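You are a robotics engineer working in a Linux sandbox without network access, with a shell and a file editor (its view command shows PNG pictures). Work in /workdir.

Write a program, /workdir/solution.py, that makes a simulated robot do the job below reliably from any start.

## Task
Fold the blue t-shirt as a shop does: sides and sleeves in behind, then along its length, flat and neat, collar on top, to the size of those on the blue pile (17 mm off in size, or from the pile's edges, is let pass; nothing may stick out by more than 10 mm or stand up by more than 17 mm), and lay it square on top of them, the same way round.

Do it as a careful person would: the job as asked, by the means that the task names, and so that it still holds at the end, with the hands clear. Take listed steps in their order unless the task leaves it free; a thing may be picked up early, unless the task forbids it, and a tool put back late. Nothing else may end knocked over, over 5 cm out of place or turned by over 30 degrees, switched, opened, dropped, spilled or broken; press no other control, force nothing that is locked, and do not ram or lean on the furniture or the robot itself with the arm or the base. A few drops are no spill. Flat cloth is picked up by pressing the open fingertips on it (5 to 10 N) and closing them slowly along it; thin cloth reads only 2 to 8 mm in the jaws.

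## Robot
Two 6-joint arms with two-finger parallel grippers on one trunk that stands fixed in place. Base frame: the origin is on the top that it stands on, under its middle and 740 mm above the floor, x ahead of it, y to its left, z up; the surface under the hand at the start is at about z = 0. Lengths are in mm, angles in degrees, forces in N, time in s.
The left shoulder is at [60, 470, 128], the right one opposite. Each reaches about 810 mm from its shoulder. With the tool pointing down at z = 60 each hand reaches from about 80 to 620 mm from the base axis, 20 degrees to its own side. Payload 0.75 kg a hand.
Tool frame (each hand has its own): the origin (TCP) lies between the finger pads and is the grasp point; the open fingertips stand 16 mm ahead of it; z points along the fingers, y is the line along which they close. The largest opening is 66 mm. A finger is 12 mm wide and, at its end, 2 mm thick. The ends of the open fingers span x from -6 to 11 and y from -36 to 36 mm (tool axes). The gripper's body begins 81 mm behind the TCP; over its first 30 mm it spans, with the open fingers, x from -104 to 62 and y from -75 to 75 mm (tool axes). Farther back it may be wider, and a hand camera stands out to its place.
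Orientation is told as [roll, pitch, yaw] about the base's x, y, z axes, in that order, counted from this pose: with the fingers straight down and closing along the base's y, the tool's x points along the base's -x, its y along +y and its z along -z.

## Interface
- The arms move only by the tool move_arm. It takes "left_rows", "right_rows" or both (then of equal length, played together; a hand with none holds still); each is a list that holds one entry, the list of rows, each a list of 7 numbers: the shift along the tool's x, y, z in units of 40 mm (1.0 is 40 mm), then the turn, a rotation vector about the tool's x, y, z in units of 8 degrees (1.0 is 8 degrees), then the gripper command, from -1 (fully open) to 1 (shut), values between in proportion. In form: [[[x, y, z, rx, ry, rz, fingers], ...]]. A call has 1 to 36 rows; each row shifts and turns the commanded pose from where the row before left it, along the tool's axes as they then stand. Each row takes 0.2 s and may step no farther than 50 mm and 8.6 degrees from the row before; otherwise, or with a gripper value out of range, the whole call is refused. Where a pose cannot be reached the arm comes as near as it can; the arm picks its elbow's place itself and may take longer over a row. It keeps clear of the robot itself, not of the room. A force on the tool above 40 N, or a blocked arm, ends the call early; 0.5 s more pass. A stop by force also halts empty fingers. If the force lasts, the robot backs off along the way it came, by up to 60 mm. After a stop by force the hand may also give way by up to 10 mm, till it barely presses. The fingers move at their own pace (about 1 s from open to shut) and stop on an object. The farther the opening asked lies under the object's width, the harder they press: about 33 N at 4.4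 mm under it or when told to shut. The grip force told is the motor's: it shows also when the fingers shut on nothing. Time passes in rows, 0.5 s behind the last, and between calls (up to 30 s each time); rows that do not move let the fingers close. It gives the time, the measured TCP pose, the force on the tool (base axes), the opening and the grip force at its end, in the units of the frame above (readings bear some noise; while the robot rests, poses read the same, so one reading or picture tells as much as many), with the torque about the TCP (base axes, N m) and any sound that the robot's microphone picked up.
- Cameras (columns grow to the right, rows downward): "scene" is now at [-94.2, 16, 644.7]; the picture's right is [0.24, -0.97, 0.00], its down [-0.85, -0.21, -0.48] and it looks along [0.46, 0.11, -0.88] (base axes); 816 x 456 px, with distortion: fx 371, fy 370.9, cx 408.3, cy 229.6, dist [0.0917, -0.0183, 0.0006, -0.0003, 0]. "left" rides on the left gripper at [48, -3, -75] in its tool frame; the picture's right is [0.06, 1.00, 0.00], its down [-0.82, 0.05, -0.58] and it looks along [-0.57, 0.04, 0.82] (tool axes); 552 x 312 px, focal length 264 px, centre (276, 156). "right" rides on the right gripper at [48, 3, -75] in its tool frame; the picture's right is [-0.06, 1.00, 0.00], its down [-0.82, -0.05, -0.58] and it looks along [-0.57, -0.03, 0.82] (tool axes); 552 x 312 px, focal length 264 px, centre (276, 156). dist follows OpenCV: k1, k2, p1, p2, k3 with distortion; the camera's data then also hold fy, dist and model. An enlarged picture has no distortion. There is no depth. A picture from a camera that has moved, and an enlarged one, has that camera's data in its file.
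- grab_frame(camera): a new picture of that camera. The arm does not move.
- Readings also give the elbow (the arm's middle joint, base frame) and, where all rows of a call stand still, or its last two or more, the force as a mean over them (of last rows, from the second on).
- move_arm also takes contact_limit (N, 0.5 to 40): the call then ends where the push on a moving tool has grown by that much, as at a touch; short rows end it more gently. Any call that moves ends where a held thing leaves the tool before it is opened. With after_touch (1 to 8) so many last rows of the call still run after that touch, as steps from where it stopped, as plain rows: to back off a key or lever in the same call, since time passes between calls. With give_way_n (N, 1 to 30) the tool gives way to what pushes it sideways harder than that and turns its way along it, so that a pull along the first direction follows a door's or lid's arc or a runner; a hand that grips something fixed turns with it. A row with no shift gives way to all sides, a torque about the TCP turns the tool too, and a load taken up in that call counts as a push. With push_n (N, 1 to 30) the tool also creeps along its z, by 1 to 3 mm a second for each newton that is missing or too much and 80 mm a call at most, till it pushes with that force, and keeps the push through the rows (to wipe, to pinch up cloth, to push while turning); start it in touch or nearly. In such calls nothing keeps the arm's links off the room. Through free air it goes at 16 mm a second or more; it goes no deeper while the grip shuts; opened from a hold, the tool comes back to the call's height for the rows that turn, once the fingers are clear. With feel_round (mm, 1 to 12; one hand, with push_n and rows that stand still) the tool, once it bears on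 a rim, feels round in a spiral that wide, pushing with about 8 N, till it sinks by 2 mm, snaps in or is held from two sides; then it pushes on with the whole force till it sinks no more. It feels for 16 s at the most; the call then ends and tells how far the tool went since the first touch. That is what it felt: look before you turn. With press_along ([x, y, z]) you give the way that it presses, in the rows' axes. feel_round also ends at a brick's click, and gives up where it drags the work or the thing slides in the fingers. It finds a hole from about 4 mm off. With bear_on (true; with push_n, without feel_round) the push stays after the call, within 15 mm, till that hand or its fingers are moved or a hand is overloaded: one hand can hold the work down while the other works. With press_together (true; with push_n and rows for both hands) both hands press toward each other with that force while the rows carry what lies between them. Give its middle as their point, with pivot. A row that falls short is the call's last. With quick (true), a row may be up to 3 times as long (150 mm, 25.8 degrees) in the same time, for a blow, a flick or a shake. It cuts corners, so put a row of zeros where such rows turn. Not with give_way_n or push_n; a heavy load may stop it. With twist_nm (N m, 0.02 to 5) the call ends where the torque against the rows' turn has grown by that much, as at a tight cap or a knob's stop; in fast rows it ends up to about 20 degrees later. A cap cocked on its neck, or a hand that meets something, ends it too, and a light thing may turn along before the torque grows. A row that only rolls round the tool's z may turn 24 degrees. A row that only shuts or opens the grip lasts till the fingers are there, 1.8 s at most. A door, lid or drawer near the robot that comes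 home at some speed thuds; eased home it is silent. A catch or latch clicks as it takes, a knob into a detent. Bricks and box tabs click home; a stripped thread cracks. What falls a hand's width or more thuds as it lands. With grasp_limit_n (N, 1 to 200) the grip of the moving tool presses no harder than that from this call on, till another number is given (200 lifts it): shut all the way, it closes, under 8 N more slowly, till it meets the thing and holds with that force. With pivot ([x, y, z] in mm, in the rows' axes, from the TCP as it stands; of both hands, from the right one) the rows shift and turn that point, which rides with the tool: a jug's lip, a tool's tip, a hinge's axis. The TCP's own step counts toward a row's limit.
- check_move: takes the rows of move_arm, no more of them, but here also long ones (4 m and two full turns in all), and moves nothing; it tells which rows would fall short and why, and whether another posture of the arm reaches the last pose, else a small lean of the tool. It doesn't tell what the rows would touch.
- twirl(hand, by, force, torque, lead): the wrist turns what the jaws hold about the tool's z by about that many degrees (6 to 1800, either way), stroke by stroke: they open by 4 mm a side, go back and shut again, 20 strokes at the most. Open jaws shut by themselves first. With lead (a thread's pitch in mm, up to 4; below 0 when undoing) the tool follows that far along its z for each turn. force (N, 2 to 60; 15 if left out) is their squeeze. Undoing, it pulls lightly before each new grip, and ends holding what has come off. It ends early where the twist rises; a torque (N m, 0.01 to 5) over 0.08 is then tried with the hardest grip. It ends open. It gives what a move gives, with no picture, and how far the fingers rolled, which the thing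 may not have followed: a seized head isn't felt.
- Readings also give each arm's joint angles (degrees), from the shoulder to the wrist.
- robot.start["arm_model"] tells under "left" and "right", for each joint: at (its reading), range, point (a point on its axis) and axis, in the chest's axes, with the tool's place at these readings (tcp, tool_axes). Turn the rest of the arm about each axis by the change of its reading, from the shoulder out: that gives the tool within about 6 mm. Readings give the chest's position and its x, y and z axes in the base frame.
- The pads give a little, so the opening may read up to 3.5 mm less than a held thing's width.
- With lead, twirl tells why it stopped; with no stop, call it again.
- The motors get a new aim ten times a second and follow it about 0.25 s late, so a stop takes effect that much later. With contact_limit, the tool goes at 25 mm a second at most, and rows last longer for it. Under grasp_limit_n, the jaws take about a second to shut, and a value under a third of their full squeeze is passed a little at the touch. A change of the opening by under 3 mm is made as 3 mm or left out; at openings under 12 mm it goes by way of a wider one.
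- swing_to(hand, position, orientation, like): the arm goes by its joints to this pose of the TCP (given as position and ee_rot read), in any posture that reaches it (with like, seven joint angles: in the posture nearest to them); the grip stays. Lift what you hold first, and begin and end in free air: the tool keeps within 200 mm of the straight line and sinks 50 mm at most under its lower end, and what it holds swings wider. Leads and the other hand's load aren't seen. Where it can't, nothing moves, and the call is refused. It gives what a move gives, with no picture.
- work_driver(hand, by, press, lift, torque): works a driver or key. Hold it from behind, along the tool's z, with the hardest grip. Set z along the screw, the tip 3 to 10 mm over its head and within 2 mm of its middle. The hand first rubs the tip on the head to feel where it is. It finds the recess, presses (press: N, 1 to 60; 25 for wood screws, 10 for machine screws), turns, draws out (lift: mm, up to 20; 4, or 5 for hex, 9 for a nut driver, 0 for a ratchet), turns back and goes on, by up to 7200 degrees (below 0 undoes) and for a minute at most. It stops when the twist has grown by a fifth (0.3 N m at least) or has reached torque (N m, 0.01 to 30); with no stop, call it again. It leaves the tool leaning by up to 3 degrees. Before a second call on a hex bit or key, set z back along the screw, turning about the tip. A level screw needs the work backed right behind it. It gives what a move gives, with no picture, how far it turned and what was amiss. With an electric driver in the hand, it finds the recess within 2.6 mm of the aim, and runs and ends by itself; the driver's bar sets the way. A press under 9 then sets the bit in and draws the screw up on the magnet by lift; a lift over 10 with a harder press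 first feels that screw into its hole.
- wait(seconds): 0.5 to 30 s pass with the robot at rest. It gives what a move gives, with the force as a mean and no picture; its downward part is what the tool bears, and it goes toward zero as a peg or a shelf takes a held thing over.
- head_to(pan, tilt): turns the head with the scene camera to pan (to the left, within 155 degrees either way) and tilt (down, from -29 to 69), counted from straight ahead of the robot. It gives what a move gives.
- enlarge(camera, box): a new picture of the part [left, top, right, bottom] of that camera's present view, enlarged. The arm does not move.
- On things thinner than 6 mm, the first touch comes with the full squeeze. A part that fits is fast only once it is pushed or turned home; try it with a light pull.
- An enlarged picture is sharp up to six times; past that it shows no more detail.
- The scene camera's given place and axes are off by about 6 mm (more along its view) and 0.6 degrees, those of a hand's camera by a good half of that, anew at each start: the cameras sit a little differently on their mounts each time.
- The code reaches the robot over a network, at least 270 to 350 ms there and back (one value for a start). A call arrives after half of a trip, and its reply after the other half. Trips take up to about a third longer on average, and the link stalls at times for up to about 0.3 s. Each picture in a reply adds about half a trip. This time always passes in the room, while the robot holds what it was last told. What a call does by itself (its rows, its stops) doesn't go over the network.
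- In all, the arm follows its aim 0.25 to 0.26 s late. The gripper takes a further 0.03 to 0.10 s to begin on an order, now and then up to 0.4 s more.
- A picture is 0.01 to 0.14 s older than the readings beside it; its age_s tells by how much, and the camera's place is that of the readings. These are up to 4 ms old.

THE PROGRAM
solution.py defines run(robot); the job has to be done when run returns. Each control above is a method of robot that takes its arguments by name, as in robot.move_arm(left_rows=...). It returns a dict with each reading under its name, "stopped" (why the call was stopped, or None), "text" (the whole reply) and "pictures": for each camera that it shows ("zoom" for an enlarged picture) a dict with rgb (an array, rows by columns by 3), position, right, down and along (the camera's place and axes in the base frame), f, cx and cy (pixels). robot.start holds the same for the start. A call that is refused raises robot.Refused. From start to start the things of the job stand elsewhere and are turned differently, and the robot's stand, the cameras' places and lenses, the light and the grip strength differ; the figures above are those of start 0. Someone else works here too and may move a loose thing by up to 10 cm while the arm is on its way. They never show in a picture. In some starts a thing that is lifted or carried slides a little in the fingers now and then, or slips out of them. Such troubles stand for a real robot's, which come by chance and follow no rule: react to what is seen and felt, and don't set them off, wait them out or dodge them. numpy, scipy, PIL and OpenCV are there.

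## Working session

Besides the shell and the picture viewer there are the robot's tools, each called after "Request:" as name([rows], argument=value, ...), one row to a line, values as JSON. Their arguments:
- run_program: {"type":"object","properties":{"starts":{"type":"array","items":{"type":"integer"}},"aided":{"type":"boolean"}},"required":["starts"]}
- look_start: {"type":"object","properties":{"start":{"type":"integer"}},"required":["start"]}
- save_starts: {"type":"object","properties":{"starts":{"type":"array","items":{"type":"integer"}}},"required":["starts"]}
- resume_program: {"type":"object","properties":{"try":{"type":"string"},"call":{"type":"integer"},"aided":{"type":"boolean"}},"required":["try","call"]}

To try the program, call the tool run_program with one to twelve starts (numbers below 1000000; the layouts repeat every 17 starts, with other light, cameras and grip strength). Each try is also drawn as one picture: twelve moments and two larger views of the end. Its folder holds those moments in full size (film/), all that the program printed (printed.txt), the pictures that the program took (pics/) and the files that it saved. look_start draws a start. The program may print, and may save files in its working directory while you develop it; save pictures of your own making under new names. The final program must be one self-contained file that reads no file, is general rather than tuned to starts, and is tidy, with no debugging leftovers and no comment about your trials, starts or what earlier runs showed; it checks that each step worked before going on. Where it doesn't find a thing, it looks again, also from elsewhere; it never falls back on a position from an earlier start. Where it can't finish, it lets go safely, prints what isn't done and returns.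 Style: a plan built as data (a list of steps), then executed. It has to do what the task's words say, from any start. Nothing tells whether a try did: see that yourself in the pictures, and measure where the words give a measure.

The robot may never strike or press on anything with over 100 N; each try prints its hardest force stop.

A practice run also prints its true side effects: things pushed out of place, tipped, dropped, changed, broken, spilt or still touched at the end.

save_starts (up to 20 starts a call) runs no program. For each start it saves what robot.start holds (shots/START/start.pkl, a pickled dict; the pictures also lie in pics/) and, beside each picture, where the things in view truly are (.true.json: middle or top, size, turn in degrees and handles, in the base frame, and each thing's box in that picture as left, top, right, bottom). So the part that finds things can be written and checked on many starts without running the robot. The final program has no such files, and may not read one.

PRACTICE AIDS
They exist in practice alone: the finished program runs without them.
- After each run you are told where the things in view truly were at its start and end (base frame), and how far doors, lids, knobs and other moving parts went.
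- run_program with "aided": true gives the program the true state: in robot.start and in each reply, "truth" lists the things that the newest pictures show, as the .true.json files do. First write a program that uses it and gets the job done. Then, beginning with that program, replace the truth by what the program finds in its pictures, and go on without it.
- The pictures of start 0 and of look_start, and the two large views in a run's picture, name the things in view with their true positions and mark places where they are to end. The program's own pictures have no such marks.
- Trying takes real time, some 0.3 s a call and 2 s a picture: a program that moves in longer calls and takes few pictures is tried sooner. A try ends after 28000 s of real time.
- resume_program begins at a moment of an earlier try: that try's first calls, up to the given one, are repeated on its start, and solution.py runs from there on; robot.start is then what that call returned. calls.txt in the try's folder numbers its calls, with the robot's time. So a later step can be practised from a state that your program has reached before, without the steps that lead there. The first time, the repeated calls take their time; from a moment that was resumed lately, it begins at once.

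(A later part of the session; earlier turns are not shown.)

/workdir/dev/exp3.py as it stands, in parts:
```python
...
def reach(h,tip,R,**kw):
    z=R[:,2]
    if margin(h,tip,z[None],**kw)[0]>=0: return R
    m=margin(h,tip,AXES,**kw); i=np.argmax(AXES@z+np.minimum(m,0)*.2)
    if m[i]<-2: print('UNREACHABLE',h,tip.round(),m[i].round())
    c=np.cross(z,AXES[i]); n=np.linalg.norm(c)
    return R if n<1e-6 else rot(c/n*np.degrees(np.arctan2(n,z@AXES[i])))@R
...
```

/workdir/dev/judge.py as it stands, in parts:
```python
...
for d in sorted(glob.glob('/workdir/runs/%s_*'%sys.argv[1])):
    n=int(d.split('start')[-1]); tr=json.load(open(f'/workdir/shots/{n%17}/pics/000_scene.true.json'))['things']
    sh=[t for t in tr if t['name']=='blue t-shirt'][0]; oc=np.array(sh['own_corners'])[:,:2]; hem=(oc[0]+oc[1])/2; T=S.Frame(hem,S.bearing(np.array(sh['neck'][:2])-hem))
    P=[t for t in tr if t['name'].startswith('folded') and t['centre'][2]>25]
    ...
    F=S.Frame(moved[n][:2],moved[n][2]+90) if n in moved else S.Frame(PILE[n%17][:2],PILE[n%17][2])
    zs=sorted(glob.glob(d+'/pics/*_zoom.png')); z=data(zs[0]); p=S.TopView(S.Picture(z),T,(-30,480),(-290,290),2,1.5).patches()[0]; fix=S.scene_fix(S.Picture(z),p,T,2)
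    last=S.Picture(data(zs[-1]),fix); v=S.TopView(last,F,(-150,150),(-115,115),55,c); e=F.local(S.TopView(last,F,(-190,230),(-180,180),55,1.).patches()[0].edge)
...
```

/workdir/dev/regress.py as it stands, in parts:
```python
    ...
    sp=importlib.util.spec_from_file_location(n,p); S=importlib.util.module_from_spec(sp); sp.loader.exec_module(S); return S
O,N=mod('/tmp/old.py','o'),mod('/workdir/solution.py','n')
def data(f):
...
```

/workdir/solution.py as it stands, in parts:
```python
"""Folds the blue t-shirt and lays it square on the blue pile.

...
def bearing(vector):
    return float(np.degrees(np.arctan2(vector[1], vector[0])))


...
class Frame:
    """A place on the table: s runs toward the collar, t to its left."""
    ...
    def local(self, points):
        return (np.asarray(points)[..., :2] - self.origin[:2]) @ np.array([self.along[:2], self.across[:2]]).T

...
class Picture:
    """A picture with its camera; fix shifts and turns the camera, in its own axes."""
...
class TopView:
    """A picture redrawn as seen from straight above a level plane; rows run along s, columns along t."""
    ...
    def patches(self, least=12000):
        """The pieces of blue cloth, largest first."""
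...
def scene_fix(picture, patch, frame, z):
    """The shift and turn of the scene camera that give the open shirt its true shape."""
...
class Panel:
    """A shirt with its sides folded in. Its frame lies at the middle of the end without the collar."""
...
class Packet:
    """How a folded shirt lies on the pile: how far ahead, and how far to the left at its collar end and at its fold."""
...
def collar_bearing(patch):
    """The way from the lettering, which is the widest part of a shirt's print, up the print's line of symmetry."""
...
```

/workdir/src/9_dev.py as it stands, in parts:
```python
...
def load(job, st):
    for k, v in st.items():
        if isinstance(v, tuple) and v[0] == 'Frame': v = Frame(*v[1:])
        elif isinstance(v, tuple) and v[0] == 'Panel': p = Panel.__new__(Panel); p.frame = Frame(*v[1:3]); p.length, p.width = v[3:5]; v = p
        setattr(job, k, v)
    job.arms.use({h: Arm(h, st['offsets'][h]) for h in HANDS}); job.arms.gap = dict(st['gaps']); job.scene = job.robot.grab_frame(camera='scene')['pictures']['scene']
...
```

View /tmp/t.png

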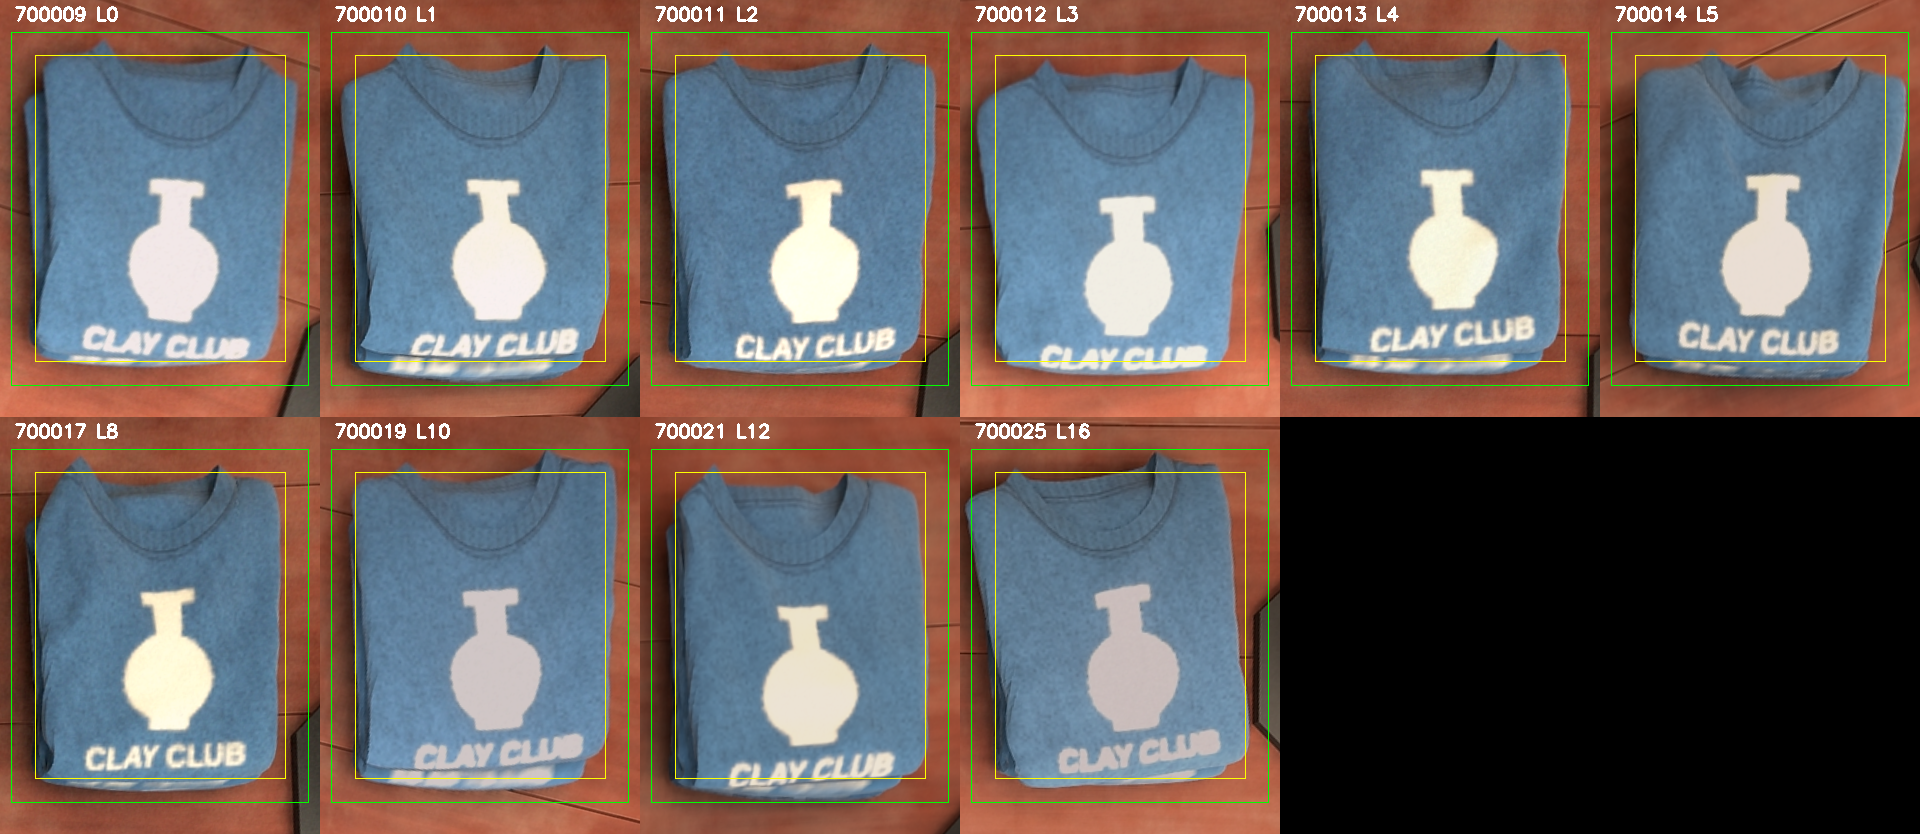

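```bash
cd /workdir; sed -n 420,1013p solution.py | cut -c1-130 | sed -n 1,330p
```

```text
                       np.radians(74.5 + self.side * swing) * out], axis=0)

    def reaches(self, pose):
        return self.slack(pose.tip, pose.axes[None, :, 2])[0] >= 0

    def within_reach(self, pose):
        """The pose, leant no more than the arm needs to get there."""
        if self.reaches(pose):
            return pose
        direction = pose.axes[:, 2]
        best = DIRECTIONS[np.argmax(DIRECTIONS @ direction + 0.2 * np.minimum(self.slack(pose.tip, DIRECTIONS), 0))]
        axis = np.cross(direction, best)
        sine = max(np.linalg.norm(axis), 1e-9)
        return Pose(pose.tip, rotation(axis / sine * np.degrees(np.arctan2(sine, direction @ best))) @ pose.axes)

    def strain(self, pose):
        """By how many degrees the tool has to lean away from the pose; more where even that does not get it there."""
        best = self.within_reach(pose)
        short = max(0.0, -self.slack(best.tip, best.axes[None, :, 2])[0])
        return float(np.linalg.norm(turn_between(pose.axes, best.axes)) + 2 * short)

    def pinch_pose(self, spot, yaw, lean):
        """A reachable pose near the wanted yaw and lean in which both fingertips touch down beside the spot."""
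        options = [(turn, tilt) for turn in range(-45, 46, 3) for tilt in range(-36, 49, 3)]
        axes = np.array([pointing(yaw + turn, tilt) for turn, tilt in options])
        room = np.min([self.slack(spot + z * UP, axes[:, :, 2]) for z in (-12, 45)], axis=0) - 6
        cost = np.array([2 * abs(turn) + abs(tilt - lean) for turn, tilt in options]) - 20 * np.minimum(room, 0)
        best = np.argmin(cost)
        return Pose(spot - (2.5 + 5 * np.tanh(options[best][1] / 10)) * axes[best][:, 0], axes[best])


Sighting = namedtuple('Sighting', 'hand joints camera rays noise')


def sighting(hand, read, picture, outline, z):
    """The rays from a hand's camera to the cloth's edge near the outline, in the tool's axes; None if too few."""
    rays = picture.rays(cloth_edge(picture.rgb))
    rays /= np.linalg.norm(rays, axis=1, keepdims=True)
    rays = rays[rays[:, 2] < -0.4]
    span = (z - picture.position[2]) / rays[:, 2]
    near = np.flatnonzero(outline.distance(meet_plane(picture.position, rays, z)) < 25 + 0.12 * span)
    if len(near) < 80:
        return None
    near = near[::len(near) // 150 + 1]
    return Sighting(hand, Arm(hand).joints(read), (picture.position - read.tip) @ read.axes, rays[near] @ read.axes,
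                    0.5 + 0.003 * span[near] / -rays[near, 2])


def calibrate(sightings, outline, z):
    """Both arms with their joints' offsets, the frame in which the outline lies, and the share of rays that fit."""
    first = {'left': 3, 'right': 15}
    arm_spread = [1.5, 1, 1, 3, 2.5, 3] + [2.2] * 3 + [0.2] * 3

    def place(x):
        points = []
        for seen in sightings:
            offsets, mount = x[first[seen.hand]:][:12].reshape(2, 6)
            tip, axes = Arm(seen.hand).forward(seen.joints + offsets)
            rays = seen.rays @ (axes @ rotation(mount[3:])).T
            points.append(meet_plane(tip + axes @ (seen.camera + mount[:3]), rays, z))
        return Frame(x[:2], x[2]).local(np.vstack(points))

    noise = np.concatenate([seen.noise for seen in sightings])
    x = outline.fit(place, [8, 8, 0.6] + 2 * arm_spread, noise, rounds=24, worth=15 * len(sightings))
    arms = {hand: Arm(hand, x[first[hand]:][:6]) for hand in HANDS}
    return arms, Frame(x[:2], x[2]), float(np.mean(outline.distance(place(x)) < 2.5 * noise))


class Arms:
    """Moves the fingertips of both hands through true poses."""

    def __init__(self, robot):
        self.robot, self.reading = robot, robot.start
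        self.gap = {hand: self.opening(hand) for hand in HANDS}
        self.use({hand: Arm(hand) for hand in HANDS})

    def use(self, arms):
        self.arm, self.aim = arms, {}
        self.take_stock(HANDS)

    def read(self, hand):
        roll, pitch, yaw = self.reading[hand + '_ee_rot']
        axes = about('z', yaw) @ about('y', pitch) @ about('x', roll) @ DOWN
        return Pose(np.array(self.reading[hand + '_position']) + FINGERTIP * axes[:, 2], axes)

    def pose(self, hand):
        return self.arm[hand].truly(self.read(hand))

    def opening(self, hand):
        return self.reading[hand + '_gripper_width']

    def take_stock(self, hands):
        """Counts the next moves from where the hands have come to rest."""
        for hand in hands:
            self.aim[hand] = self.pose(hand)

    def play(self, tracks, **how):
        """Runs equally long lists of (pose, gap), a row for each."""
        count = len(next(iter(tracks.values())))
        for first in range(0, count, 36):
            rows = {hand + '_rows': [[self.row(hand, *item) for item in track[first:first + 36]]]
                    for hand, track in tracks.items()}
            self.reading = self.robot.move_arm(**rows, **how)
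            stopped = self.reading['stopped']
            if stopped or 'out of reach' in self.reading['text']:
                self.take_stock(tracks)
                require(not stopped or 'left the tool' in stopped, stopped)
                return

    def row(self, hand, pose, gap):
        last, new = self.arm[hand].as_read(self.aim[hand]), self.arm[hand].as_read(pose)
        shift = last.axes.T @ (new.tip - last.tip - FINGERTIP * (new.axes[:, 2] - last.axes[:, 2]))
        self.aim[hand], self.gap[hand] = pose, gap
        return np.r_[shift / 40, turn_between(last.axes, new.axes) / 8, np.clip(1 - gap / 33, -1, 1)].tolist()

    def travel(self, paths, step=30.0, gap=None):
        """Takes the hands together through equally long lists of poses, leaning the tools where they must."""
        keys = {hand: [self.aim[hand]] for hand in paths}
        for hand, path in paths.items():
            for a, b in zip([self.aim[hand]] + path, path):
                keys[hand] += [self.arm[hand].within_reach(between(a, b, share)) for share in (0.25, 0.5, 0.75, 1.0)]
        rows = np.max([[effort(a, b, step) for a, b in zip(path, path[1:])] for path in keys.values()], axis=0)
        clock = np.r_[0, np.cumsum(rows)]
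        marks = np.interp(np.linspace(0, clock[-1], int(np.ceil(clock[-1])) + 1)[1:], clock, np.arange(len(clock)))
        starts = np.minimum(marks.astype(int), len(rows) - 1)
        self.play({hand: [(between(path[i], path[i + 1], mark - i), self.gap[hand] if gap is None else gap)
                          for i, mark in zip(starts, marks)] for hand, path in keys.items()})

    def arrive(self, goals, within, tries=2):
        """Makes up for what the soft joints left short of the goals."""
        for _ in range(tries):
            self.take_stock(goals)
            off = {hand: [goal] for hand, goal in goals.items()
                   if np.linalg.norm(goal.tip - self.aim[hand].tip) > within}
            if not off:
                return
            self.travel(off, 15)
        self.take_stock(goals)

    def follow(self, paths, step, within):
        self.travel(paths, step)
        self.arrive({hand: self.arm[hand].within_reach(path[-1]) for hand, path in paths.items()}, within)

    def set_gap(self, hands, gap, grasp_limit_n=200):
        self.play({hand: [(self.aim[hand], gap)] for hand in hands}, grasp_limit_n=grasp_limit_n)


# ---------------------------------------------------------------- skills

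TABLE = (-140, 670), (-520, 560)
JOINT_LAG = 4.0

# Where a hand's camera looks at the open shirt from: s, t, turn, lean, sway, distance.
VIEWS = [(170, -60, -60, 10, -20, 150), (330, -70, -20, -20, 15, 260), (330, 70, 30, 20, 20, 140),
         (170, 70, 65, -10, -15, 270), (250, 0, 50, 25, -25, 200), (300, 0, 0, 0, 0, 290),
         (200, 0, -35, 25, 25, 230), (330, 0, -65, -5, 0, 130)]


class Worker:
    """Seeing, and handling cloth."""

    def __init__(self, robot):
        self.robot, self.arms = robot, Arms(robot)
        self.scene, self.zoom, self.fix = None, None, np.zeros(6)
        self.holding = set()

    def turn_head(self, pan, tilt):
        self.robot.head_to(pan=pan, tilt=tilt)
        self.scene = self.robot.grab_frame(camera='scene')['pictures']['scene']
        return TopView(Picture(self.scene, self.fix), BASE, *TABLE, 2, 2)

    def look(self, frame, span_s, span_t, z, cell=1.0):
        """A new, enlarged view of a part of the top."""
        corners = Picture(self.scene).project(np.array([frame.at(s, t, z) for s in span_s for t in span_t]))
        size = self.scene['rgb'].shape[1::-1]
        box = np.r_[np.clip(corners.min(0) - 8, 0, size), np.clip(corners.max(0) + 8, 0, size)]
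        self.zoom = self.robot.enlarge(camera='scene', box=[int(v) for v in box])['pictures']['zoom']
        return TopView(Picture(self.zoom, self.fix), frame, span_s, span_t, z, cell)

    def find(self, place, *window):
        """The piece of blue cloth nearest to a place, in a new view."""
        patches = self.look(*window).patches()
        require(patches, 'no blue cloth is seen where it should be')
        return min(patches, key=lambda patch: np.linalg.norm(patch.centre - place[:2]))

    def has_moved(self, patch):
        """Whether bare, lit wood shows where the cloth lay."""
        view = self.look(*patch.window)
        return (view.wood & (view.rgb[..., 0] > 55) & patch.inside).sum() * view.cell ** 2 > 900

    def park(self, hands=HANDS):
        aim = self.arms.aim
        self.arms.travel({hand: [raised(aim[hand], max(0, 140 - aim[hand].tip[2])),
                                 Pose(np.array([340.0, 440 * SIDE[hand], 220]), pointing(-90 * SIDE[hand]))]
                          for hand in hands}, 45)

    def sightings(self, hand, shirt, outline):
        seen = []
        for s, t, turn, lean, sway, distance in VIEWS:
            spot = shirt.at(s, t)
            axes = pointing(bearing(spot - SHOULDER[hand]) + turn, lean, sway)
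            tip = np.maximum(spot - axes @ (-0.35, 0, 0.94) * distance, (150, -1000, 110))
            self.arms.travel({hand: [Pose(tip, axes)]}, 45)
            picture = Picture(self.robot.grab_frame(camera=hand)['pictures'][hand])
            seen.append(sighting(hand, self.arms.read(hand), picture, outline, 2))
        self.arms.take_stock([hand])
        self.park([hand])
        return [view for view in seen if view]

    def hover(self, grips, gap):
        self.arms.travel({hand: [raised(grip, 110), raised(grip, 40)] for hand, grip in grips.items()}, 45, gap)
        self.arms.take_stock(grips)

    def press(self, grips, gap, force):
        """Presses the open fingertips on what lies under them; gives the setting that keeps up the push."""
        arms = self.arms
        arms.follow({hand: [raised(grip, 10)] for hand, grip in grips.items()}, 10, 3)
        down = np.mean([-grip.axes[2] for grip in grips.values()], axis=0)
        push = dict(push_n=force, press_along=[float(v) for v in down / np.linalg.norm(down)])
        for rows in (9, 4, 4, 4):
            before = {hand: arms.pose(hand).tip[2] for hand in grips}
            arms.play({hand: [(arms.aim[hand], gap)] * rows for hand in grips}, **push)
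            if all(before[hand] - arms.pose(hand).tip[2] < 0.8 for hand in grips):
                break
        return push

    def gather(self, grips, gap, force, to):
        """Closes the pressing fingertips along the cloth; gives where they stood on it."""
        arms = self.arms
        push = self.press(grips, gap, force)
        spots = {hand: arms.pose(hand).tip for hand in grips}
        gaps = np.linspace(gap, to, int((gap - to) / 15) + 2)[1:]
        arms.play({hand: [(arms.aim[hand], width) for width in gaps] for hand in grips}, **push)
        if to == 0:
            arms.set_gap(grips, 0, grasp_limit_n=24)
        arms.take_stock(grips)
        return spots

    def pinch(self, grips, gap, force, thickness):
        """Pinches up the cloth, anew with a hand that got less than thickness; gives where the hands hold it."""
        arms, grips, spots = self.arms, dict(grips), {}
        for extra, aside in ((0, 5), (2, -10), (4, 0)):
            self.holding |= set(grips)
            spots.update(self.gather(grips, gap, force + extra, 0))
            grips = {hand: shifted(grip, aside * grip.axes[:, 0] * LEVEL)
                     for hand, grip in grips.items() if arms.opening(hand) < thickness}
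            if not grips:
                return spots
            self.release(grips, 20)
            arms.travel({hand: [raised(grip, 40)] for hand, grip in grips.items()}, 10, gap)
            arms.take_stock(grips)
        raise Trouble('the fingers do not get hold of the cloth')

    def carry(self, paths, step=30.0, within=3.0):
        self.arms.follow(paths, step, within)
        require(all(self.arms.opening(hand) > 1.2 for hand in self.holding), 'the cloth has slipped out of the fingers')

    def release(self, hands, gap, ways=(50 * UP,)):
        arms = self.arms
        arms.set_gap(hands, gap)
        self.holding -= set(hands)
        arms.travel({hand: [shifted(arms.aim[hand], way) for way in ways] for hand in hands}, 20)
        arms.take_stock(hands)

    def drag(self, spot, yaw, distance):
        """Slides cloth along yaw under the right hand's fingertips; they go edge first, so as not to hook into it."""
        arms = self.arms
        grip = {'right': arms.arm['right'].pinch_pose(spot, yaw, 0)}
        self.hover(grip, 40)
        push = self.press(grip, 40, 2)
        way = (distance + np.sign(distance) * JOINT_LAG) * heading(yaw)
        arms.play({'right': [(shifted(arms.aim['right'], way * row / 6), 40) for row in range(1, 7)]}, **push)
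        arms.take_stock(grip)
        arms.travel({'right': [raised(arms.aim['right'], 50)]}, 20)
        self.park(grip)

    def tap(self, poses, gap):
        """Dips the right hand's fingertips to each of the poses."""
        arms = self.arms
        arms.travel({'right': [raised(poses[0], 120), raised(poses[0], 60)]}, 45, gap)
        track = [arms.aim['right']]
        for pose in poses:
            last, over = track[-1], raised(pose, 60)
            rows = int(effort(last, over, 40)) + 1
            track += [between(last, over, (row + 1) / rows) for row in range(rows)]
            track += [raised(pose, height) for height in (60, 30, 12, 0, 0, 30, 60)]
        arms.play({'right': [(pose, gap) for pose in track[1:]]})

    def let_go(self):
        """Sets down whatever the hands hold and takes them out of the way."""
        arms, troubles = self.arms, (Trouble, self.robot.Refused)
        arms.take_stock(HANDS)
        if self.holding:
            with suppress(*troubles):
                arms.travel({hand: [raised(arms.aim[hand], min(0, 70 - arms.aim[hand].tip[2]))]
                             for hand in self.holding}, 20)
            with suppress(*troubles):
                self.release(list(self.holding), 40)
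        for hand in HANDS:
            with suppress(*troubles):
                arms.take_stock([hand])
                self.park([hand])


# ---------------------------------------------------------------- the job

HEAD_POSES = [(0, 64), (-14, 60), (14, 60), (0, 52)]
PILE_TOP = 42.0

# The sides are folded here. The left hand holds the collar end of the shirt's right fold, the right hand its hem end.
WORK = Frame((125, 12), 0)
STATION = {'left': 399.0, 'right': 24.0}
WIDTH = {'left': 176.0, 'right': 151.0}
GRIP_TO_FOLD = 16.0
# Ways of the left and the right hand as (t, z): the shirt is hung up, and its far side laid down under its middle.
HANG_UP = [((40, 220), (40, 220)), ((-30, 366), (-30, 366)), ((-28, 366), (-64, 366))]
LAY_UNDER = [((2, 336), (-34, 336)), ((80, 258), (44, 258)), ((191, 173), (153, 149))]

# The fold across is gathered into a ridge, TOP_HALF from the collar, by two hands that lean in from its ends.
TOP_HALF = 226.0
LEAN = {'left': 48.0, 'right': 39.0}
SPREAD = 41.0
# The ridge's way over the pile as (s, height): the loose ends touch down at the far edge and are drawn straight.
LAY_DOWN = np.array([(116, 160), (76, 136), (42, 124), (24, 94), (-28, 36), (-50, 21)], float)
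MOST_STRAIN = 44.0
# The pile may be shifted and turned by this much at most, to bring it within the left arm's reach.
NUDGE_SHIFT, NUDGE_TURN = 36.0, 22.0

# Rounds of patting: the fingers' gap, their height over the pile, and the s and t of the spots.
PATS = [(50, 5, (-95, -52, -9, 34, 77), (-45, 45)), (28, 3, (55, 12, -31, -74, -98), (-55, 0, 55))]
```

```bash
cd /workdir; sed -n 750,1013p solution.py
```

```text
# Where the far edge of a shirt that lies square is seen, and how far off the pile's middle any of it may be seen.
FAR_EDGE, MOST_REACH = 98.0, (135.0, 112.0)


class Job(Worker):
    """The steps; each raises Trouble unless it has worked."""

    def __init__(self, robot):
        super().__init__(robot)
        self.shirt = self.shirt_patch = self.pile = self.pile_patch = self.home = self.strip = None
        self.station, self.grip_axes, self.offset = {}, {}, {}
        self.fold = self.shortfall = 0.0

    def survey(self):
        self.park()
        for pan, tilt in HEAD_POSES:
            patches = self.turn_head(pan, tilt).patches()
            if len(patches) >= 2:
                self.shirt, miss = fit_open_shirt(patches[0])
                self.pile = Frame(patches[1].centre, 0)
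                if miss < 9:
                    return
        raise Trouble('no open shirt is seen beside a pile')

    def measure_shirt(self):
        self.shirt_patch = self.find(self.shirt.at(230, 0), self.shirt, (-30, 480), (-290, 290), 2, 1.5)
        self.shirt, miss = fit_open_shirt(self.shirt_patch)
        require(miss < 7, 'the shirt does not lie open where it was seen')

    def measure_pile(self):
        for _ in range(3):
            last = self.pile
            self.pile_patch = self.find(last.origin, Frame(last.origin, 0), (-200, 180), (-180, 200), PILE_TOP - 10)
            top = Panel(self.pile_patch, collar_bearing(self.pile_patch))
            self.pile = top.frame.moved(top.length / 2, 3)
            if np.linalg.norm(self.pile.origin - last.origin) < 30:
                break
        require(200 < top.length < 245 and 165 < top.width < 200, 'the pile is not seen whole')

    def tune(self):
        """Finds how far the arms and the scene camera truly stand off their readings."""
        self.fix = np.zeros(6)
        self.measure_shirt()
        self.fix = scene_fix(Picture(self.zoom), self.shirt_patch, self.shirt, 2)
        self.measure_shirt()
        outline = Outline(self.shirt_patch.corners)
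        seen = [view for hand in HANDS for view in self.sightings(hand, self.shirt, outline)]
        require(not self.has_moved(self.shirt_patch), 'the shirt was moved')
        require(len(seen) >= 10, "the hands' cameras see too little of the shirt")
        arms, frame, share = calibrate(seen, outline, 2)
        require(share > 0.7, "the cameras do not agree on the shirt's outline")
        self.arms.use(arms)
        given, fixed = Picture(self.scene), Picture(self.scene, self.fix)
        self.fix = np.r_[(frame.at(*fixed.position) - given.position) @ given.axes,
                         turn_between(given.axes, about('z', frame.yaw) @ fixed.axes)]

    def pinch_side(self):
        self.measure_shirt()
        arm, shirt = self.arms.arm, self.shirt
        spot = {hand: shirt.at(STATION[hand], SIDE[hand] - WIDTH[hand] / 2, 2) for hand in HANDS}
        grips = {'left': arm['left'].pinch_pose(spot['left'], shirt.yaw, 0),
                 'right': arm['right'].pinch_pose(spot['right'], shirt.yaw + 180, 15)}
        self.arms.travel({'left': [Pose(shirt.at(404, 60, 170), pointing(shirt.yaw))],
                          'right': [Pose(np.array([260.0, -80, 190]), pointing(120))]}, 45, 42)
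        self.hover(grips, 42)
        require(not self.has_moved(self.shirt_patch), 'the shirt was moved')
        spots = self.pinch(grips, 42, 6, 2.0)
        self.station = {'left': shirt.local(spots['left'])[0] - 4, 'right': shirt.local(spots['right'])[0]}
        self.grip_axes = {hand: about('z', WORK.yaw - shirt.yaw) @ grips[hand].axes for hand in HANDS}

    def carry_side(self, way, step=30.0, within=3.0):
        self.carry({hand: [Pose(WORK.at(self.station[hand], *key[i]), self.grip_axes[hand]) for key in way]
                    for i, hand in enumerate(HANDS)}, step, within)

    def far_fold(self):
        """Where the fold opposite each hand lies, and where it lies at the shoulder."""
        patches = self.look(WORK, (-30, 480), (-40, 260), 5).patches(4000)
        edge = WORK.local(np.vstack([np.empty((0, 2))] + [patch.edge[patch.free] for patch in patches]))
        edge = edge[(edge[:, 1] > 110) & (edge[:, 0] > 30) & (edge[:, 0] < 406)]
        slope, offset = line_through(*edge[edge[:, 0] < 390].T)
        return offset + slope * np.array([STATION[hand] for hand in HANDS]), edge[edge[:, 0] > 394, 1].max(initial=0)

    def lay_over_sides(self, higher):
        self.carry_side(HANG_UP, 35, 6)
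        self.carry_side(LAY_UNDER + np.array([(0, higher), (0, 0)]))
        self.carry_side([[(12, 12)] * 2], 25)
        return np.array([WORK.local(self.arms.pose(hand).tip)[1] for hand in HANDS])

    def fold_sides(self):
        """Lays the hanging shirt down over its own sides, anew if a shoulder rolls under, and mends its width."""
        for higher in (0, 10, 10):
            near = self.lay_over_sides(higher)
            fold, shoulder = self.far_fold()
            if shoulder - near[0] + GRIP_TO_FOLD > WIDTH['left'] - 10:
                break
        excess = fold - near + GRIP_TO_FOLD - [WIDTH[hand] for hand in HANDS]
        if abs(excess.mean()) >= 3:
            excess = np.clip((excess + excess.mean()) / 2, -10, 20)
            self.carry_side([np.c_[fold - 20, fold - near - 12], np.c_[fold + excess, fold - near + 8 - excess]], 30, 4)
            self.carry_side([np.c_[near + 2 * excess, (12, 12)]], 25)
        self.release(HANDS, 22)
        self.park()

    def measure_strip(self):
        middle = WORK.moved(0, 88)
        for spans in (((-60, 500), (-190, 190)), ((-170, 560), (-300, 300))):
            self.strip = Panel(self.find(middle.at(225, 0), middle, *spans, 4), middle.yaw)
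            if 420 < self.strip.length < 470 and 145 < self.strip.width < 200:
                return
        raise Trouble('the shirt does not lie in a strip as wide as the pile')

    def strain(self, s, height):
        """How hard it is for the left hand to hold the ridge at this place over the pile."""
        return self.arms.arm['left'].strain(self.ridge_pose('left', self.pile.moved(0, 7), s, PILE_TOP + height))

    def push_pile(self, hand, s, slant, depth):
        """Pushes at the hand's own side of the pile, inward by depth and toward the collar by slant times that."""
        side = SIDE[hand]
        way = [Pose(self.pile.at(s + slant * inward, side * (97 - inward), z), pointing(self.pile.yaw - 90 * side, 15))
               for inward, z in ((-37, 140), (-37, 40), (-37, 10), (depth, 10))]
        self.arms.travel({hand: way[:1]}, 45, 0)
        for pose in way[1:]:
            self.arms.follow({hand: [pose]}, 10, 3)
        self.arms.travel({hand: [way[2], way[0]]}, 20)
        self.park([hand])

    def nudge_pile(self):
        """Turns the pile a little if the left arm cannot get to its far edge, or not along to its near one."""
        self.measure_pile()
        self.home = self.home or self.pile
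        for _ in range(4):
            spent = max(np.linalg.norm(self.pile.origin - self.home.origin) / NUDGE_SHIFT,
                        abs(self.pile.yaw - self.home.yaw) / NUDGE_TURN)
            depth = min(22.0, 36 * (1 - spent))
            if depth > 6 and self.strain(*LAY_DOWN[0]) > 36:
                self.push_pile('right', 76, 0.0, depth)
            elif depth > 6 and self.strain(*LAY_DOWN[-1]) > 60:
                self.push_pile('left', 70, 0.8, 0.8 * depth)
            else:
                break
            self.measure_pile()
        require(self.strain(*LAY_DOWN[0]) < 70, 'the pile lies out of reach')

    def pinch_fold(self):
        """Gathers the cloth twice, so that the ridge is tall and holds all layers."""
        self.measure_strip()
        arms, strip = self.arms, self.strip.frame
        fold = min(self.strip.length, 447) - TOP_HALF
        grips = {hand: arms.arm[hand].pinch_pose(strip.at(fold, SIDE[hand] * (SPREAD + 1), 8),
                                                 strip.yaw - 90 * SIDE[hand], LEAN[hand]) for hand in HANDS}
        self.hover(grips, 66)
        require(not self.has_moved(self.strip.patch), 'the shirt was moved')
        spots = self.gather(grips, 66, 6, 12)
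        drift = np.mean([(arms.aim[hand].tip - spots[hand]) @ strip.along for hand in HANDS]) * strip.along
        grips = {hand: shifted(grip, drift) for hand, grip in grips.items()}
        arms.follow({hand: [raised(grip, 32)] for hand, grip in grips.items()}, 12, 10)
        arms.set_gap(HANDS, 66)
        arms.take_stock(HANDS)
        held = {hand: strip.local(spot - drift) for hand, spot in self.pinch(grips, 66, 8, 4.0).items()}
        self.offset = {hand: held[hand][1] + 6 * SIDE[hand] for hand in HANDS}
        self.shortfall = np.mean([held[hand][0] for hand in HANDS]) - fold
        self.fold = fold + self.shortfall

    def ridge_pose(self, hand, frame, s, z):
        t = self.offset.get(hand, SPREAD * SIDE[hand])
        return Pose(frame.at(s, t, z), pointing(frame.yaw - 90 * SIDE[hand], LEAN[hand]))

    def carry_ridge(self, hands, frame, way, step=30.0, within=4.0):
        paths = {hand: [self.ridge_pose(hand, frame.moved(0, t), s, z) for s, t, z in way] for hand in hands}
        self.carry(paths, step, within)

    def plan_lay(self):
        """The ridge's way as (s, t, z), and the last place on it to which the left hand can go along."""
        keys = np.arange(len(LAY_DOWN))
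        s, height = (np.interp(np.arange(0, keys[-1] + 0.01, 0.25), keys, column) for column in LAY_DOWN.T)
        # The nearer the pile stands, the farther back the ridge has to be drawn.
        ending = np.interp(s, (s[-1], 20), (1, 0))
        s += self.shortfall + ending * 0.055 * (self.pile.origin[0] - 150)
        last = max([0] + [i for i in range(len(s)) if self.strain(s[i], height[i]) <= MOST_STRAIN])
        # Drawn by the right hand alone, the collar end strays to the right.
        lead = min(10.0, 0.4 * (s[last] - s[-1]))
        return np.c_[s, 7 + (1 - ending) * lead, PILE_TOP + height], last

    def bring_to_pile(self):
        for _ in range(3):
            self.carry_ridge(HANDS, self.strip.frame, [(self.fold, 0, 245)], 30, 6)
            self.measure_pile()
            self.carry_ridge(HANDS, self.pile, [self.plan_lay()[0][0] + 35 * UP])
            if not self.has_moved(self.pile_patch):
                return
        raise Trouble('the pile keeps moving')

    def lay_down(self):
        """Both hands draw the ridge back as far as the left one can; the right one wipes it over."""
        way, last = self.plan_lay()
        self.carry_ridge(HANDS, self.pile, way[:last + 1], 22, 3)
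        self.release(['left'], 34, [30 * UP - 60 * self.arms.aim['left'].axes[:, 2]])
        self.park(['left'])
        self.carry_ridge(['right'], self.pile, way[last:], 15, 3)
        self.release(['right'], 30, [z * UP - s * self.pile.along for s, z in ((12, 15), (45, 40), (45, 80))])
        self.park(['right'])

    def pat(self):
        pile, arm = self.pile, self.arms.arm['right']
        yaw = pile.yaw + (180 if pile.origin[0] < 175 else 0)
        for gap, height, rows, columns in PATS:
            spots = [pile.at(s, t * (-1) ** row, PILE_TOP + height) for row, s in enumerate(rows) for t in columns]
            self.tap([arm.pinch_pose(spot, yaw, 0) for spot in spots], gap)
        self.park(['right'])

    def measure_packet(self):
        return Packet(self.find(self.pile.origin, self.pile, (-190, 230), (-180, 180), PILE_TOP + 20), self.pile)

    def square_up(self):
        """Slides the collar end back over the pile if it has strayed to a side."""
        for _ in range(2):
            off = self.measure_packet().collar_left + 1.5
            if abs(off) <= 11:
                return
            self.drag(self.pile.at(55, 0, PILE_TOP + 12), self.pile.yaw + 90, -np.clip(off, -22, 22))

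    def inspect(self):
        packet = self.measure_packet()
        require(len(self.turn_head(*HEAD_POSES[0]).patches()) == 1, 'it does not lie on the pile')
        require(abs(packet.turn) < 12, 'it lies turned')
        require(max(abs(packet.collar_left), abs(packet.fold_left), abs(packet.far_edge - FAR_EDGE)) < 15,
                "it lies off the pile's edges")
        require(all(packet.reach < MOST_REACH), 'some of it sticks out')
        print('The shirt lies folded and square on the pile.')


Step = namedtuple('Step', 'goal action restart')

PLAN = [
    Step('find the shirt and the pile', Job.survey, Job.survey),
    Step('tune arms and cameras on the open shirt', Job.tune, Job.survey),
    Step('measure the pile', Job.measure_pile, Job.survey),
    Step("pinch the line of the shirt's right fold", Job.pinch_side, Job.survey),
    Step('fold sides and sleeves in behind', Job.fold_sides, Job.survey),
    Step('see that it lies in a strip', Job.measure_strip, Job.measure_strip),
    Step('bring the pile within reach of both arms', Job.nudge_pile, Job.nudge_pile),
    Step('pinch the line of the fold across', Job.pinch_fold, Job.pinch_fold),
    Step('lift it and bring it to the pile', Job.bring_to_pile, Job.pinch_fold),
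    Step('lay it on the pile, collar on top', Job.lay_down, None),
    Step('pat it flat', Job.pat, Job.pat),
    Step('square it up', Job.square_up, Job.square_up),
    Step('see that it lies square and neat', Job.inspect, None),
]


def run(robot):
    job, index, restarts = Job(robot), 0, 4
    while index < len(PLAN):
        step = PLAN[index]
        try:
            step.action(job)
            index += 1
        except (Trouble, ValueError, robot.Refused) as trouble:
            print(f'Could not {step.goal}: {trouble}.')
            job.let_go()
            if step.restart is None or restarts == 0:
                print('Not done: ' + '; '.join(left.goal for left in PLAN[index:]) + '.')
                return
            index, restarts = [other.action for other in PLAN].index(step.restart), restarts - 1
```

```bash
cd /workdir; cut -c1-110 runs/037_start700025/calls.txt | tail -75; ls runs/037_start700025/pics | grep png | tr '\n' ' '
```

```text
81 146.9 s move_arm
82 148.0 s move_arm
83 149.6 s move_arm
84 152.1 s move_arm
85 153.1 s move_arm
86 156.2 s move_arm
87 159.9 s move_arm
88 160.2 s enlarge
89 164.3 s move_arm
90 167.1 s move_arm
91 168.2 s move_arm
92 169.9 s move_arm
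93 172.4 s move_arm
94 173.5 s move_arm
95 174.6 s move_arm
96 177.7 s move_arm
97 181.4 s move_arm
98 181.7 s enlarge
99 185.7 s move_arm
100 188.6 s move_arm
101 189.6 s move_arm
102 191.2 s move_arm
103 192.2 s move_arm
104 194.6 s move_arm
105 197.4 s move_arm
106 201.1 s move_arm
107 201.4 s enlarge
108 202.0 s enlarge
109 205.7 s move_arm
110 206.2 s enlarge
111 208.4 s move_arm
112 211.1 s move_arm
113 212.7 s move_arm
114 215.6 s move_arm
115 217.8 s move_arm
116 219.3 s move_arm
117 221.1 s move_arm
118 222.6 s move_arm
119 223.9 s move_arm
120 226.6 s move_arm
121 228.2 s move_arm
122 236.1 s move_arm
123 237.2 s move_arm
124 239.8 s move_arm
125 241.1 s move_arm
126 242.1 s move_arm
127 242.5 s enlarge
128 246.2 s move_arm
129 247.3 s move_arm
130 248.3 s move_arm
131 248.7 s enlarge
132 255.1 s move_arm
133 256.1 s move_arm
134 257.3 s move_arm
135 259.0 s move_arm
136 262.9 s move_arm
137 265.4 s move_arm
138 266.4 s move_arm
139 267.9 s move_arm
140 269.9 s move_arm
141 272.6 s move_arm
142 276.7 s move_arm
143 284.9 s move_arm
144 293.0 s move_arm
145 298.2 s move_arm
146 300.5 s move_arm
147 308.6 s move_arm
148 316.6 s move_arm
149 324.7 s move_arm
150 330.9 s move_arm
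151 334.5 s move_arm
152 334.9 s enlarge
153 335.5 s enlarge
154 337.2 s head_to
155 337.5 s grab_frame
000_left.png 000_right.png 000_scene.png 004_scene.png 005_zoom.png 006_zoom.png 008_left.png 011_left.png 013_left.png 016_left.png 018_left.png 021_left.png 023_left.png 026_left.png 030_right.png 032_right.png 035_right.png 037_right.png 040_right.png 042_right.png 045_right.png 047_right.png 050_zoom.png 051_zoom.png 052_zoom.png 056_zoom.png 076_zoom.png 088_zoom.png 089_zoom.png 100_zoom.png 111_zoom.png 124_zoom.png 134_zoom.png 136_zoom.png 138_zoom.png 158_zoom.png 162_zoom.png 189_zoom.png 190_zoom.png 192_scene.png 
```

View /workdir/runs/037_start700025/film.png

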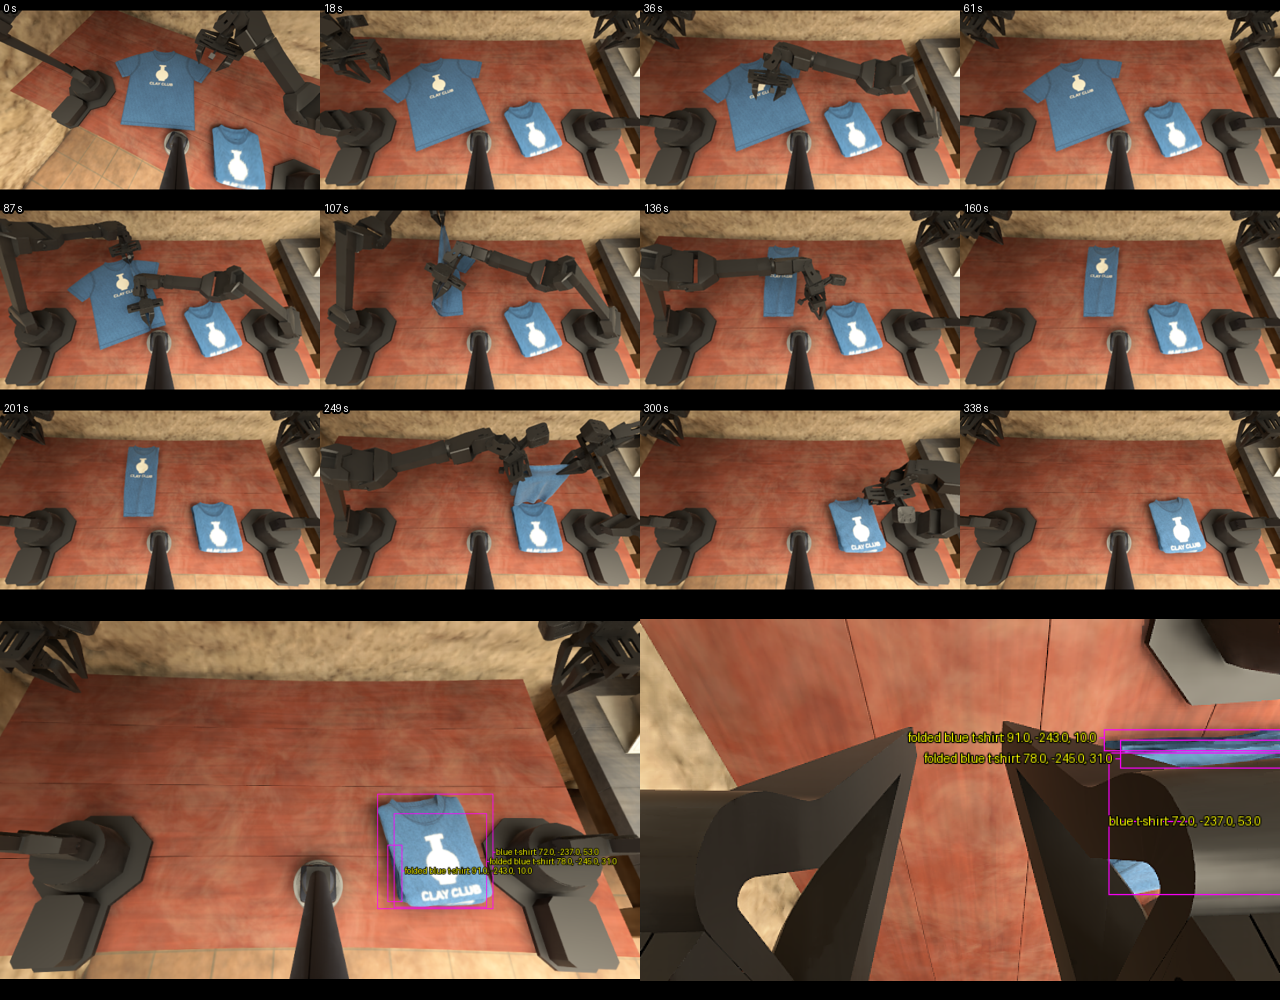

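```bash
cd /workdir; cat > /tmp/m.py <<'E'
import sys,glob,json,numpy as np,importlib.util
from PIL import Image
sp=importlib.util.spec_from_file_location('sol','/workdir/solution.py'); S=importlib.util.module_from_spec(sp); sp.loader.exec_module(S)
def data(f):
    j=json.load(open(f[:-4]+'.json')); j['rgb']=np.array(Image.open(f).convert('RGB')); return j
PILE=[(136,-213,18),(253,-287,-2),(182,-240,7),(108,-236,-4),(192,-231,1),(168,-257,-24),(214,-211,-16),(250,-201,8),(169,-247,-2),(201,-236,-23),(212,-159,14),(134,-231,-8),(263,-305,-24),(160,-218,18),(89,-184,-2),(246,-283,27),(72,-223,18)]
moved={700021:(273,-276,-3),700025:(78,-245,1)}
for d in sorted(glob.glob('/workdir/runs/037_*')):
    n=int(d.split('start')[-1]); tr=json.load(open(f'/workdir/shots/{n%17}/pics/000_scene.true.json'))['things']
    sh=[t for t in tr if t['name']=='blue t-shirt'][0]; oc=np.array(sh['own_corners'])[:,:2]; hem=(oc[0]+oc[1])/2; T=S.Frame(hem,S.bearing(np.array(sh['neck'][:2])-hem))
    p=moved.get(n,PILE[n%17]); F=S.Frame(p[:2],p[2])
    zs=sorted(glob.glob(d+'/pics/*_zoom.png')); z=data(zs[0]); pa=S.TopView(S.Picture(z),T,(-30,480),(-290,290),2,1.5).patches()[0]; fix=S.scene_fix(S.Picture(z),pa,T,2)
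    # last view of the bare pile
    est=None
    for f in zs[3:-2]:
        ps=S.TopView(S.Picture(data(f),fix),S.Frame(F.origin,0),(-200,180),(-180,200),32,1.).patches()
        if not ps: continue
        q=min(ps,key=lambda q:np.linalg.norm(q.centre-F.origin[:2]))
        try:
            top=S.Panel(q,S.collar_bearing(q))
        except Exception as e: continue
        if 200<top.length<245 and 165<top.width<200: 
            e=top.frame.moved(top.length/2,3)
            if not (f==zs[-3] and n==700014): est=(f,e,top.length,top.width)
    f,e,L,W=est
    q=S.TopView(S.Picture(data(zs[-1]),fix),e,(-190,230),(-180,180),62,1.).patches()[0]; k=S.Packet(q,e)
    q2=S.TopView(S.Picture(data(zs[-1]),fix),F,(-190,230),(-180,180),62,1.).patches()[0]; k2=S.Packet(q2,F)
    print(n,f[-12:],'pile est in true frame',F.local(e.origin).round(1),'yaw %+.1f'%(e.yaw-F.yaw),'| own: collar %+.1f fold %+.1f far %.0f turn %+.0f reach'%(k.collar_left,k.fold_left,k.far_edge,k.turn),k.reach.round(),'| true: collar %+.1f fold %+.1f'%(k2.collar_left,k2.fold_left))
E
python3 /tmp/m.py
```

```text
700009 108_zoom.png pile est in true frame [-0.6  0.3] yaw +0.9 | own: collar -5.1 fold +1.9 far 105 turn -7 reach [117.  98.] | true: collar -3.8 fold +0.9
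700010 118_zoom.png pile est in true frame [-2.9 -0.4] yaw +0.6 | own: collar +1.5 fold -2.8 far 103 turn -1 reach [125. 101.] | true: collar +1.6 fold -4.0
700011 111_zoom.png pile est in true frame [-1.2 -0.2] yaw -0.1 | own: collar -1.8 fold -0.9 far 101 turn +1 reach [119. 101.] | true: collar -2.3 fold -0.9
700012 111_zoom.png pile est in true frame [-1.5  0.1] yaw +0.5 | own: collar +0.6 fold +2.4 far 94 turn -0 reach [119. 104.] | true: collar +1.2 fold +1.9
700013 115_zoom.png pile est in true frame [-0.3  0. ] yaw +0.4 | own: collar +2.0 fold -1.9 far 104 turn +1 reach [121.  95.] | true: collar +2.5 fold -2.3
700014 126_zoom.png pile est in true frame [-0.5  0.9] yaw +0.3 | own: collar -10.8 fold +2.6 far 95 turn -4 reach [126. 103.] | true: collar -9.5 fold +3.0
700017 111_zoom.png pile est in true frame [-1.1  1.7] yaw +1.1 | own: collar -0.6 fold +1.1 far 100 turn -1 reach [120.  95.] | true: collar +2.2 fold +1.2
700019 116_zoom.png pile est in true frame [-0.6 -0.2] yaw +0.3 | own: collar -0.6 fold -4.3 far 104 turn +2 reach [120.  95.] | true: collar -0.7 fold -4.7
700021 133_zoom.png pile est in true frame [-2.6  0.1] yaw -0.1 | own: collar +6.7 fold -1.4 far 97 turn +5 reach [127.  98.] | true: collar +6.6 fold -1.1
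700025 158_zoom.png pile est in true frame [0.2 1.1] yaw +2.4 | own: collar +7.8 fold -2.8 far 106 turn +5 reach [117. 108.] | true: collar +11.8 fold -4.9
```

```bash
cd /workdir; ls runs | grep -E '^03[4-7]' | tr '\n' ' '; echo; ls runs/036_start700008; grep -n "truly" -r runs/036_start700008/*.txt | head -3; tail -5 log.txt | cut -c1-400; for r in 034 035; do f=$(ls -d runs/${r}_* | head -1); diff <(sed -n '/def plan_lay/,/def pat/p' $f/solution.py) <(sed -n '/def plan_lay/,/def pat/p' solution.py); done
```

```text
034_start5000 034_start5001 034_start5002 034_start5003 034_start5004 034_start5005 034_start5006 034_start5007 034_start5008 034_start5009 034_start5010 034_start5011 035_start5012 035_start5013 035_start5014 035_start5015 035_start5016 035_start5017 035_start5018 035_start5019 035_start5020 035_start5025 035_start5027 035_start5031 036_start699993 036_start699995 036_start699998 036_start699999 036_start700000 036_start700001 036_start700003 036_start700004 036_start700005 036_start700006 036_start700007 036_start700008 037_start700009 037_start700010 037_start700011 037_start700012 037_start700013 037_start700014 037_start700017 037_start700019 037_start700021 037_start700025 
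calls.txt
film
film.png
pics
printed.txt
solution.py
5c5,7
<         s += self.shortfall
---
>         # The nearer the pile stands, the farther back the ridge has to be drawn.
>         ending = np.interp(s, (s[-1], 20), (1, 0))
>         s += self.shortfall + ending * 0.055 * (self.pile.origin[0] - 150)
9c11
<         return np.c_[s, 7 + np.interp(s, (s[-1], 20), (0, lead)), PILE_TOP + height], last
---
>         return np.c_[s, 7 + (1 - ending) * lead, PILE_TOP + height], last
5c5,7
<         s += self.shortfall
---
>         # The nearer the pile stands, the farther back the ridge has to be drawn.
>         ending = np.interp(s, (s[-1], 20), (1, 0))
>         s += self.shortfall + ending * 0.055 * (self.pile.origin[0] - 150)
9c11
<         return np.c_[s, 7 + np.interp(s, (s[-1], 20), (0, lead)), PILE_TOP + height], last
---
>         return np.c_[s, 7 + (1 - ending) * lead, PILE_TOP + height], last
```

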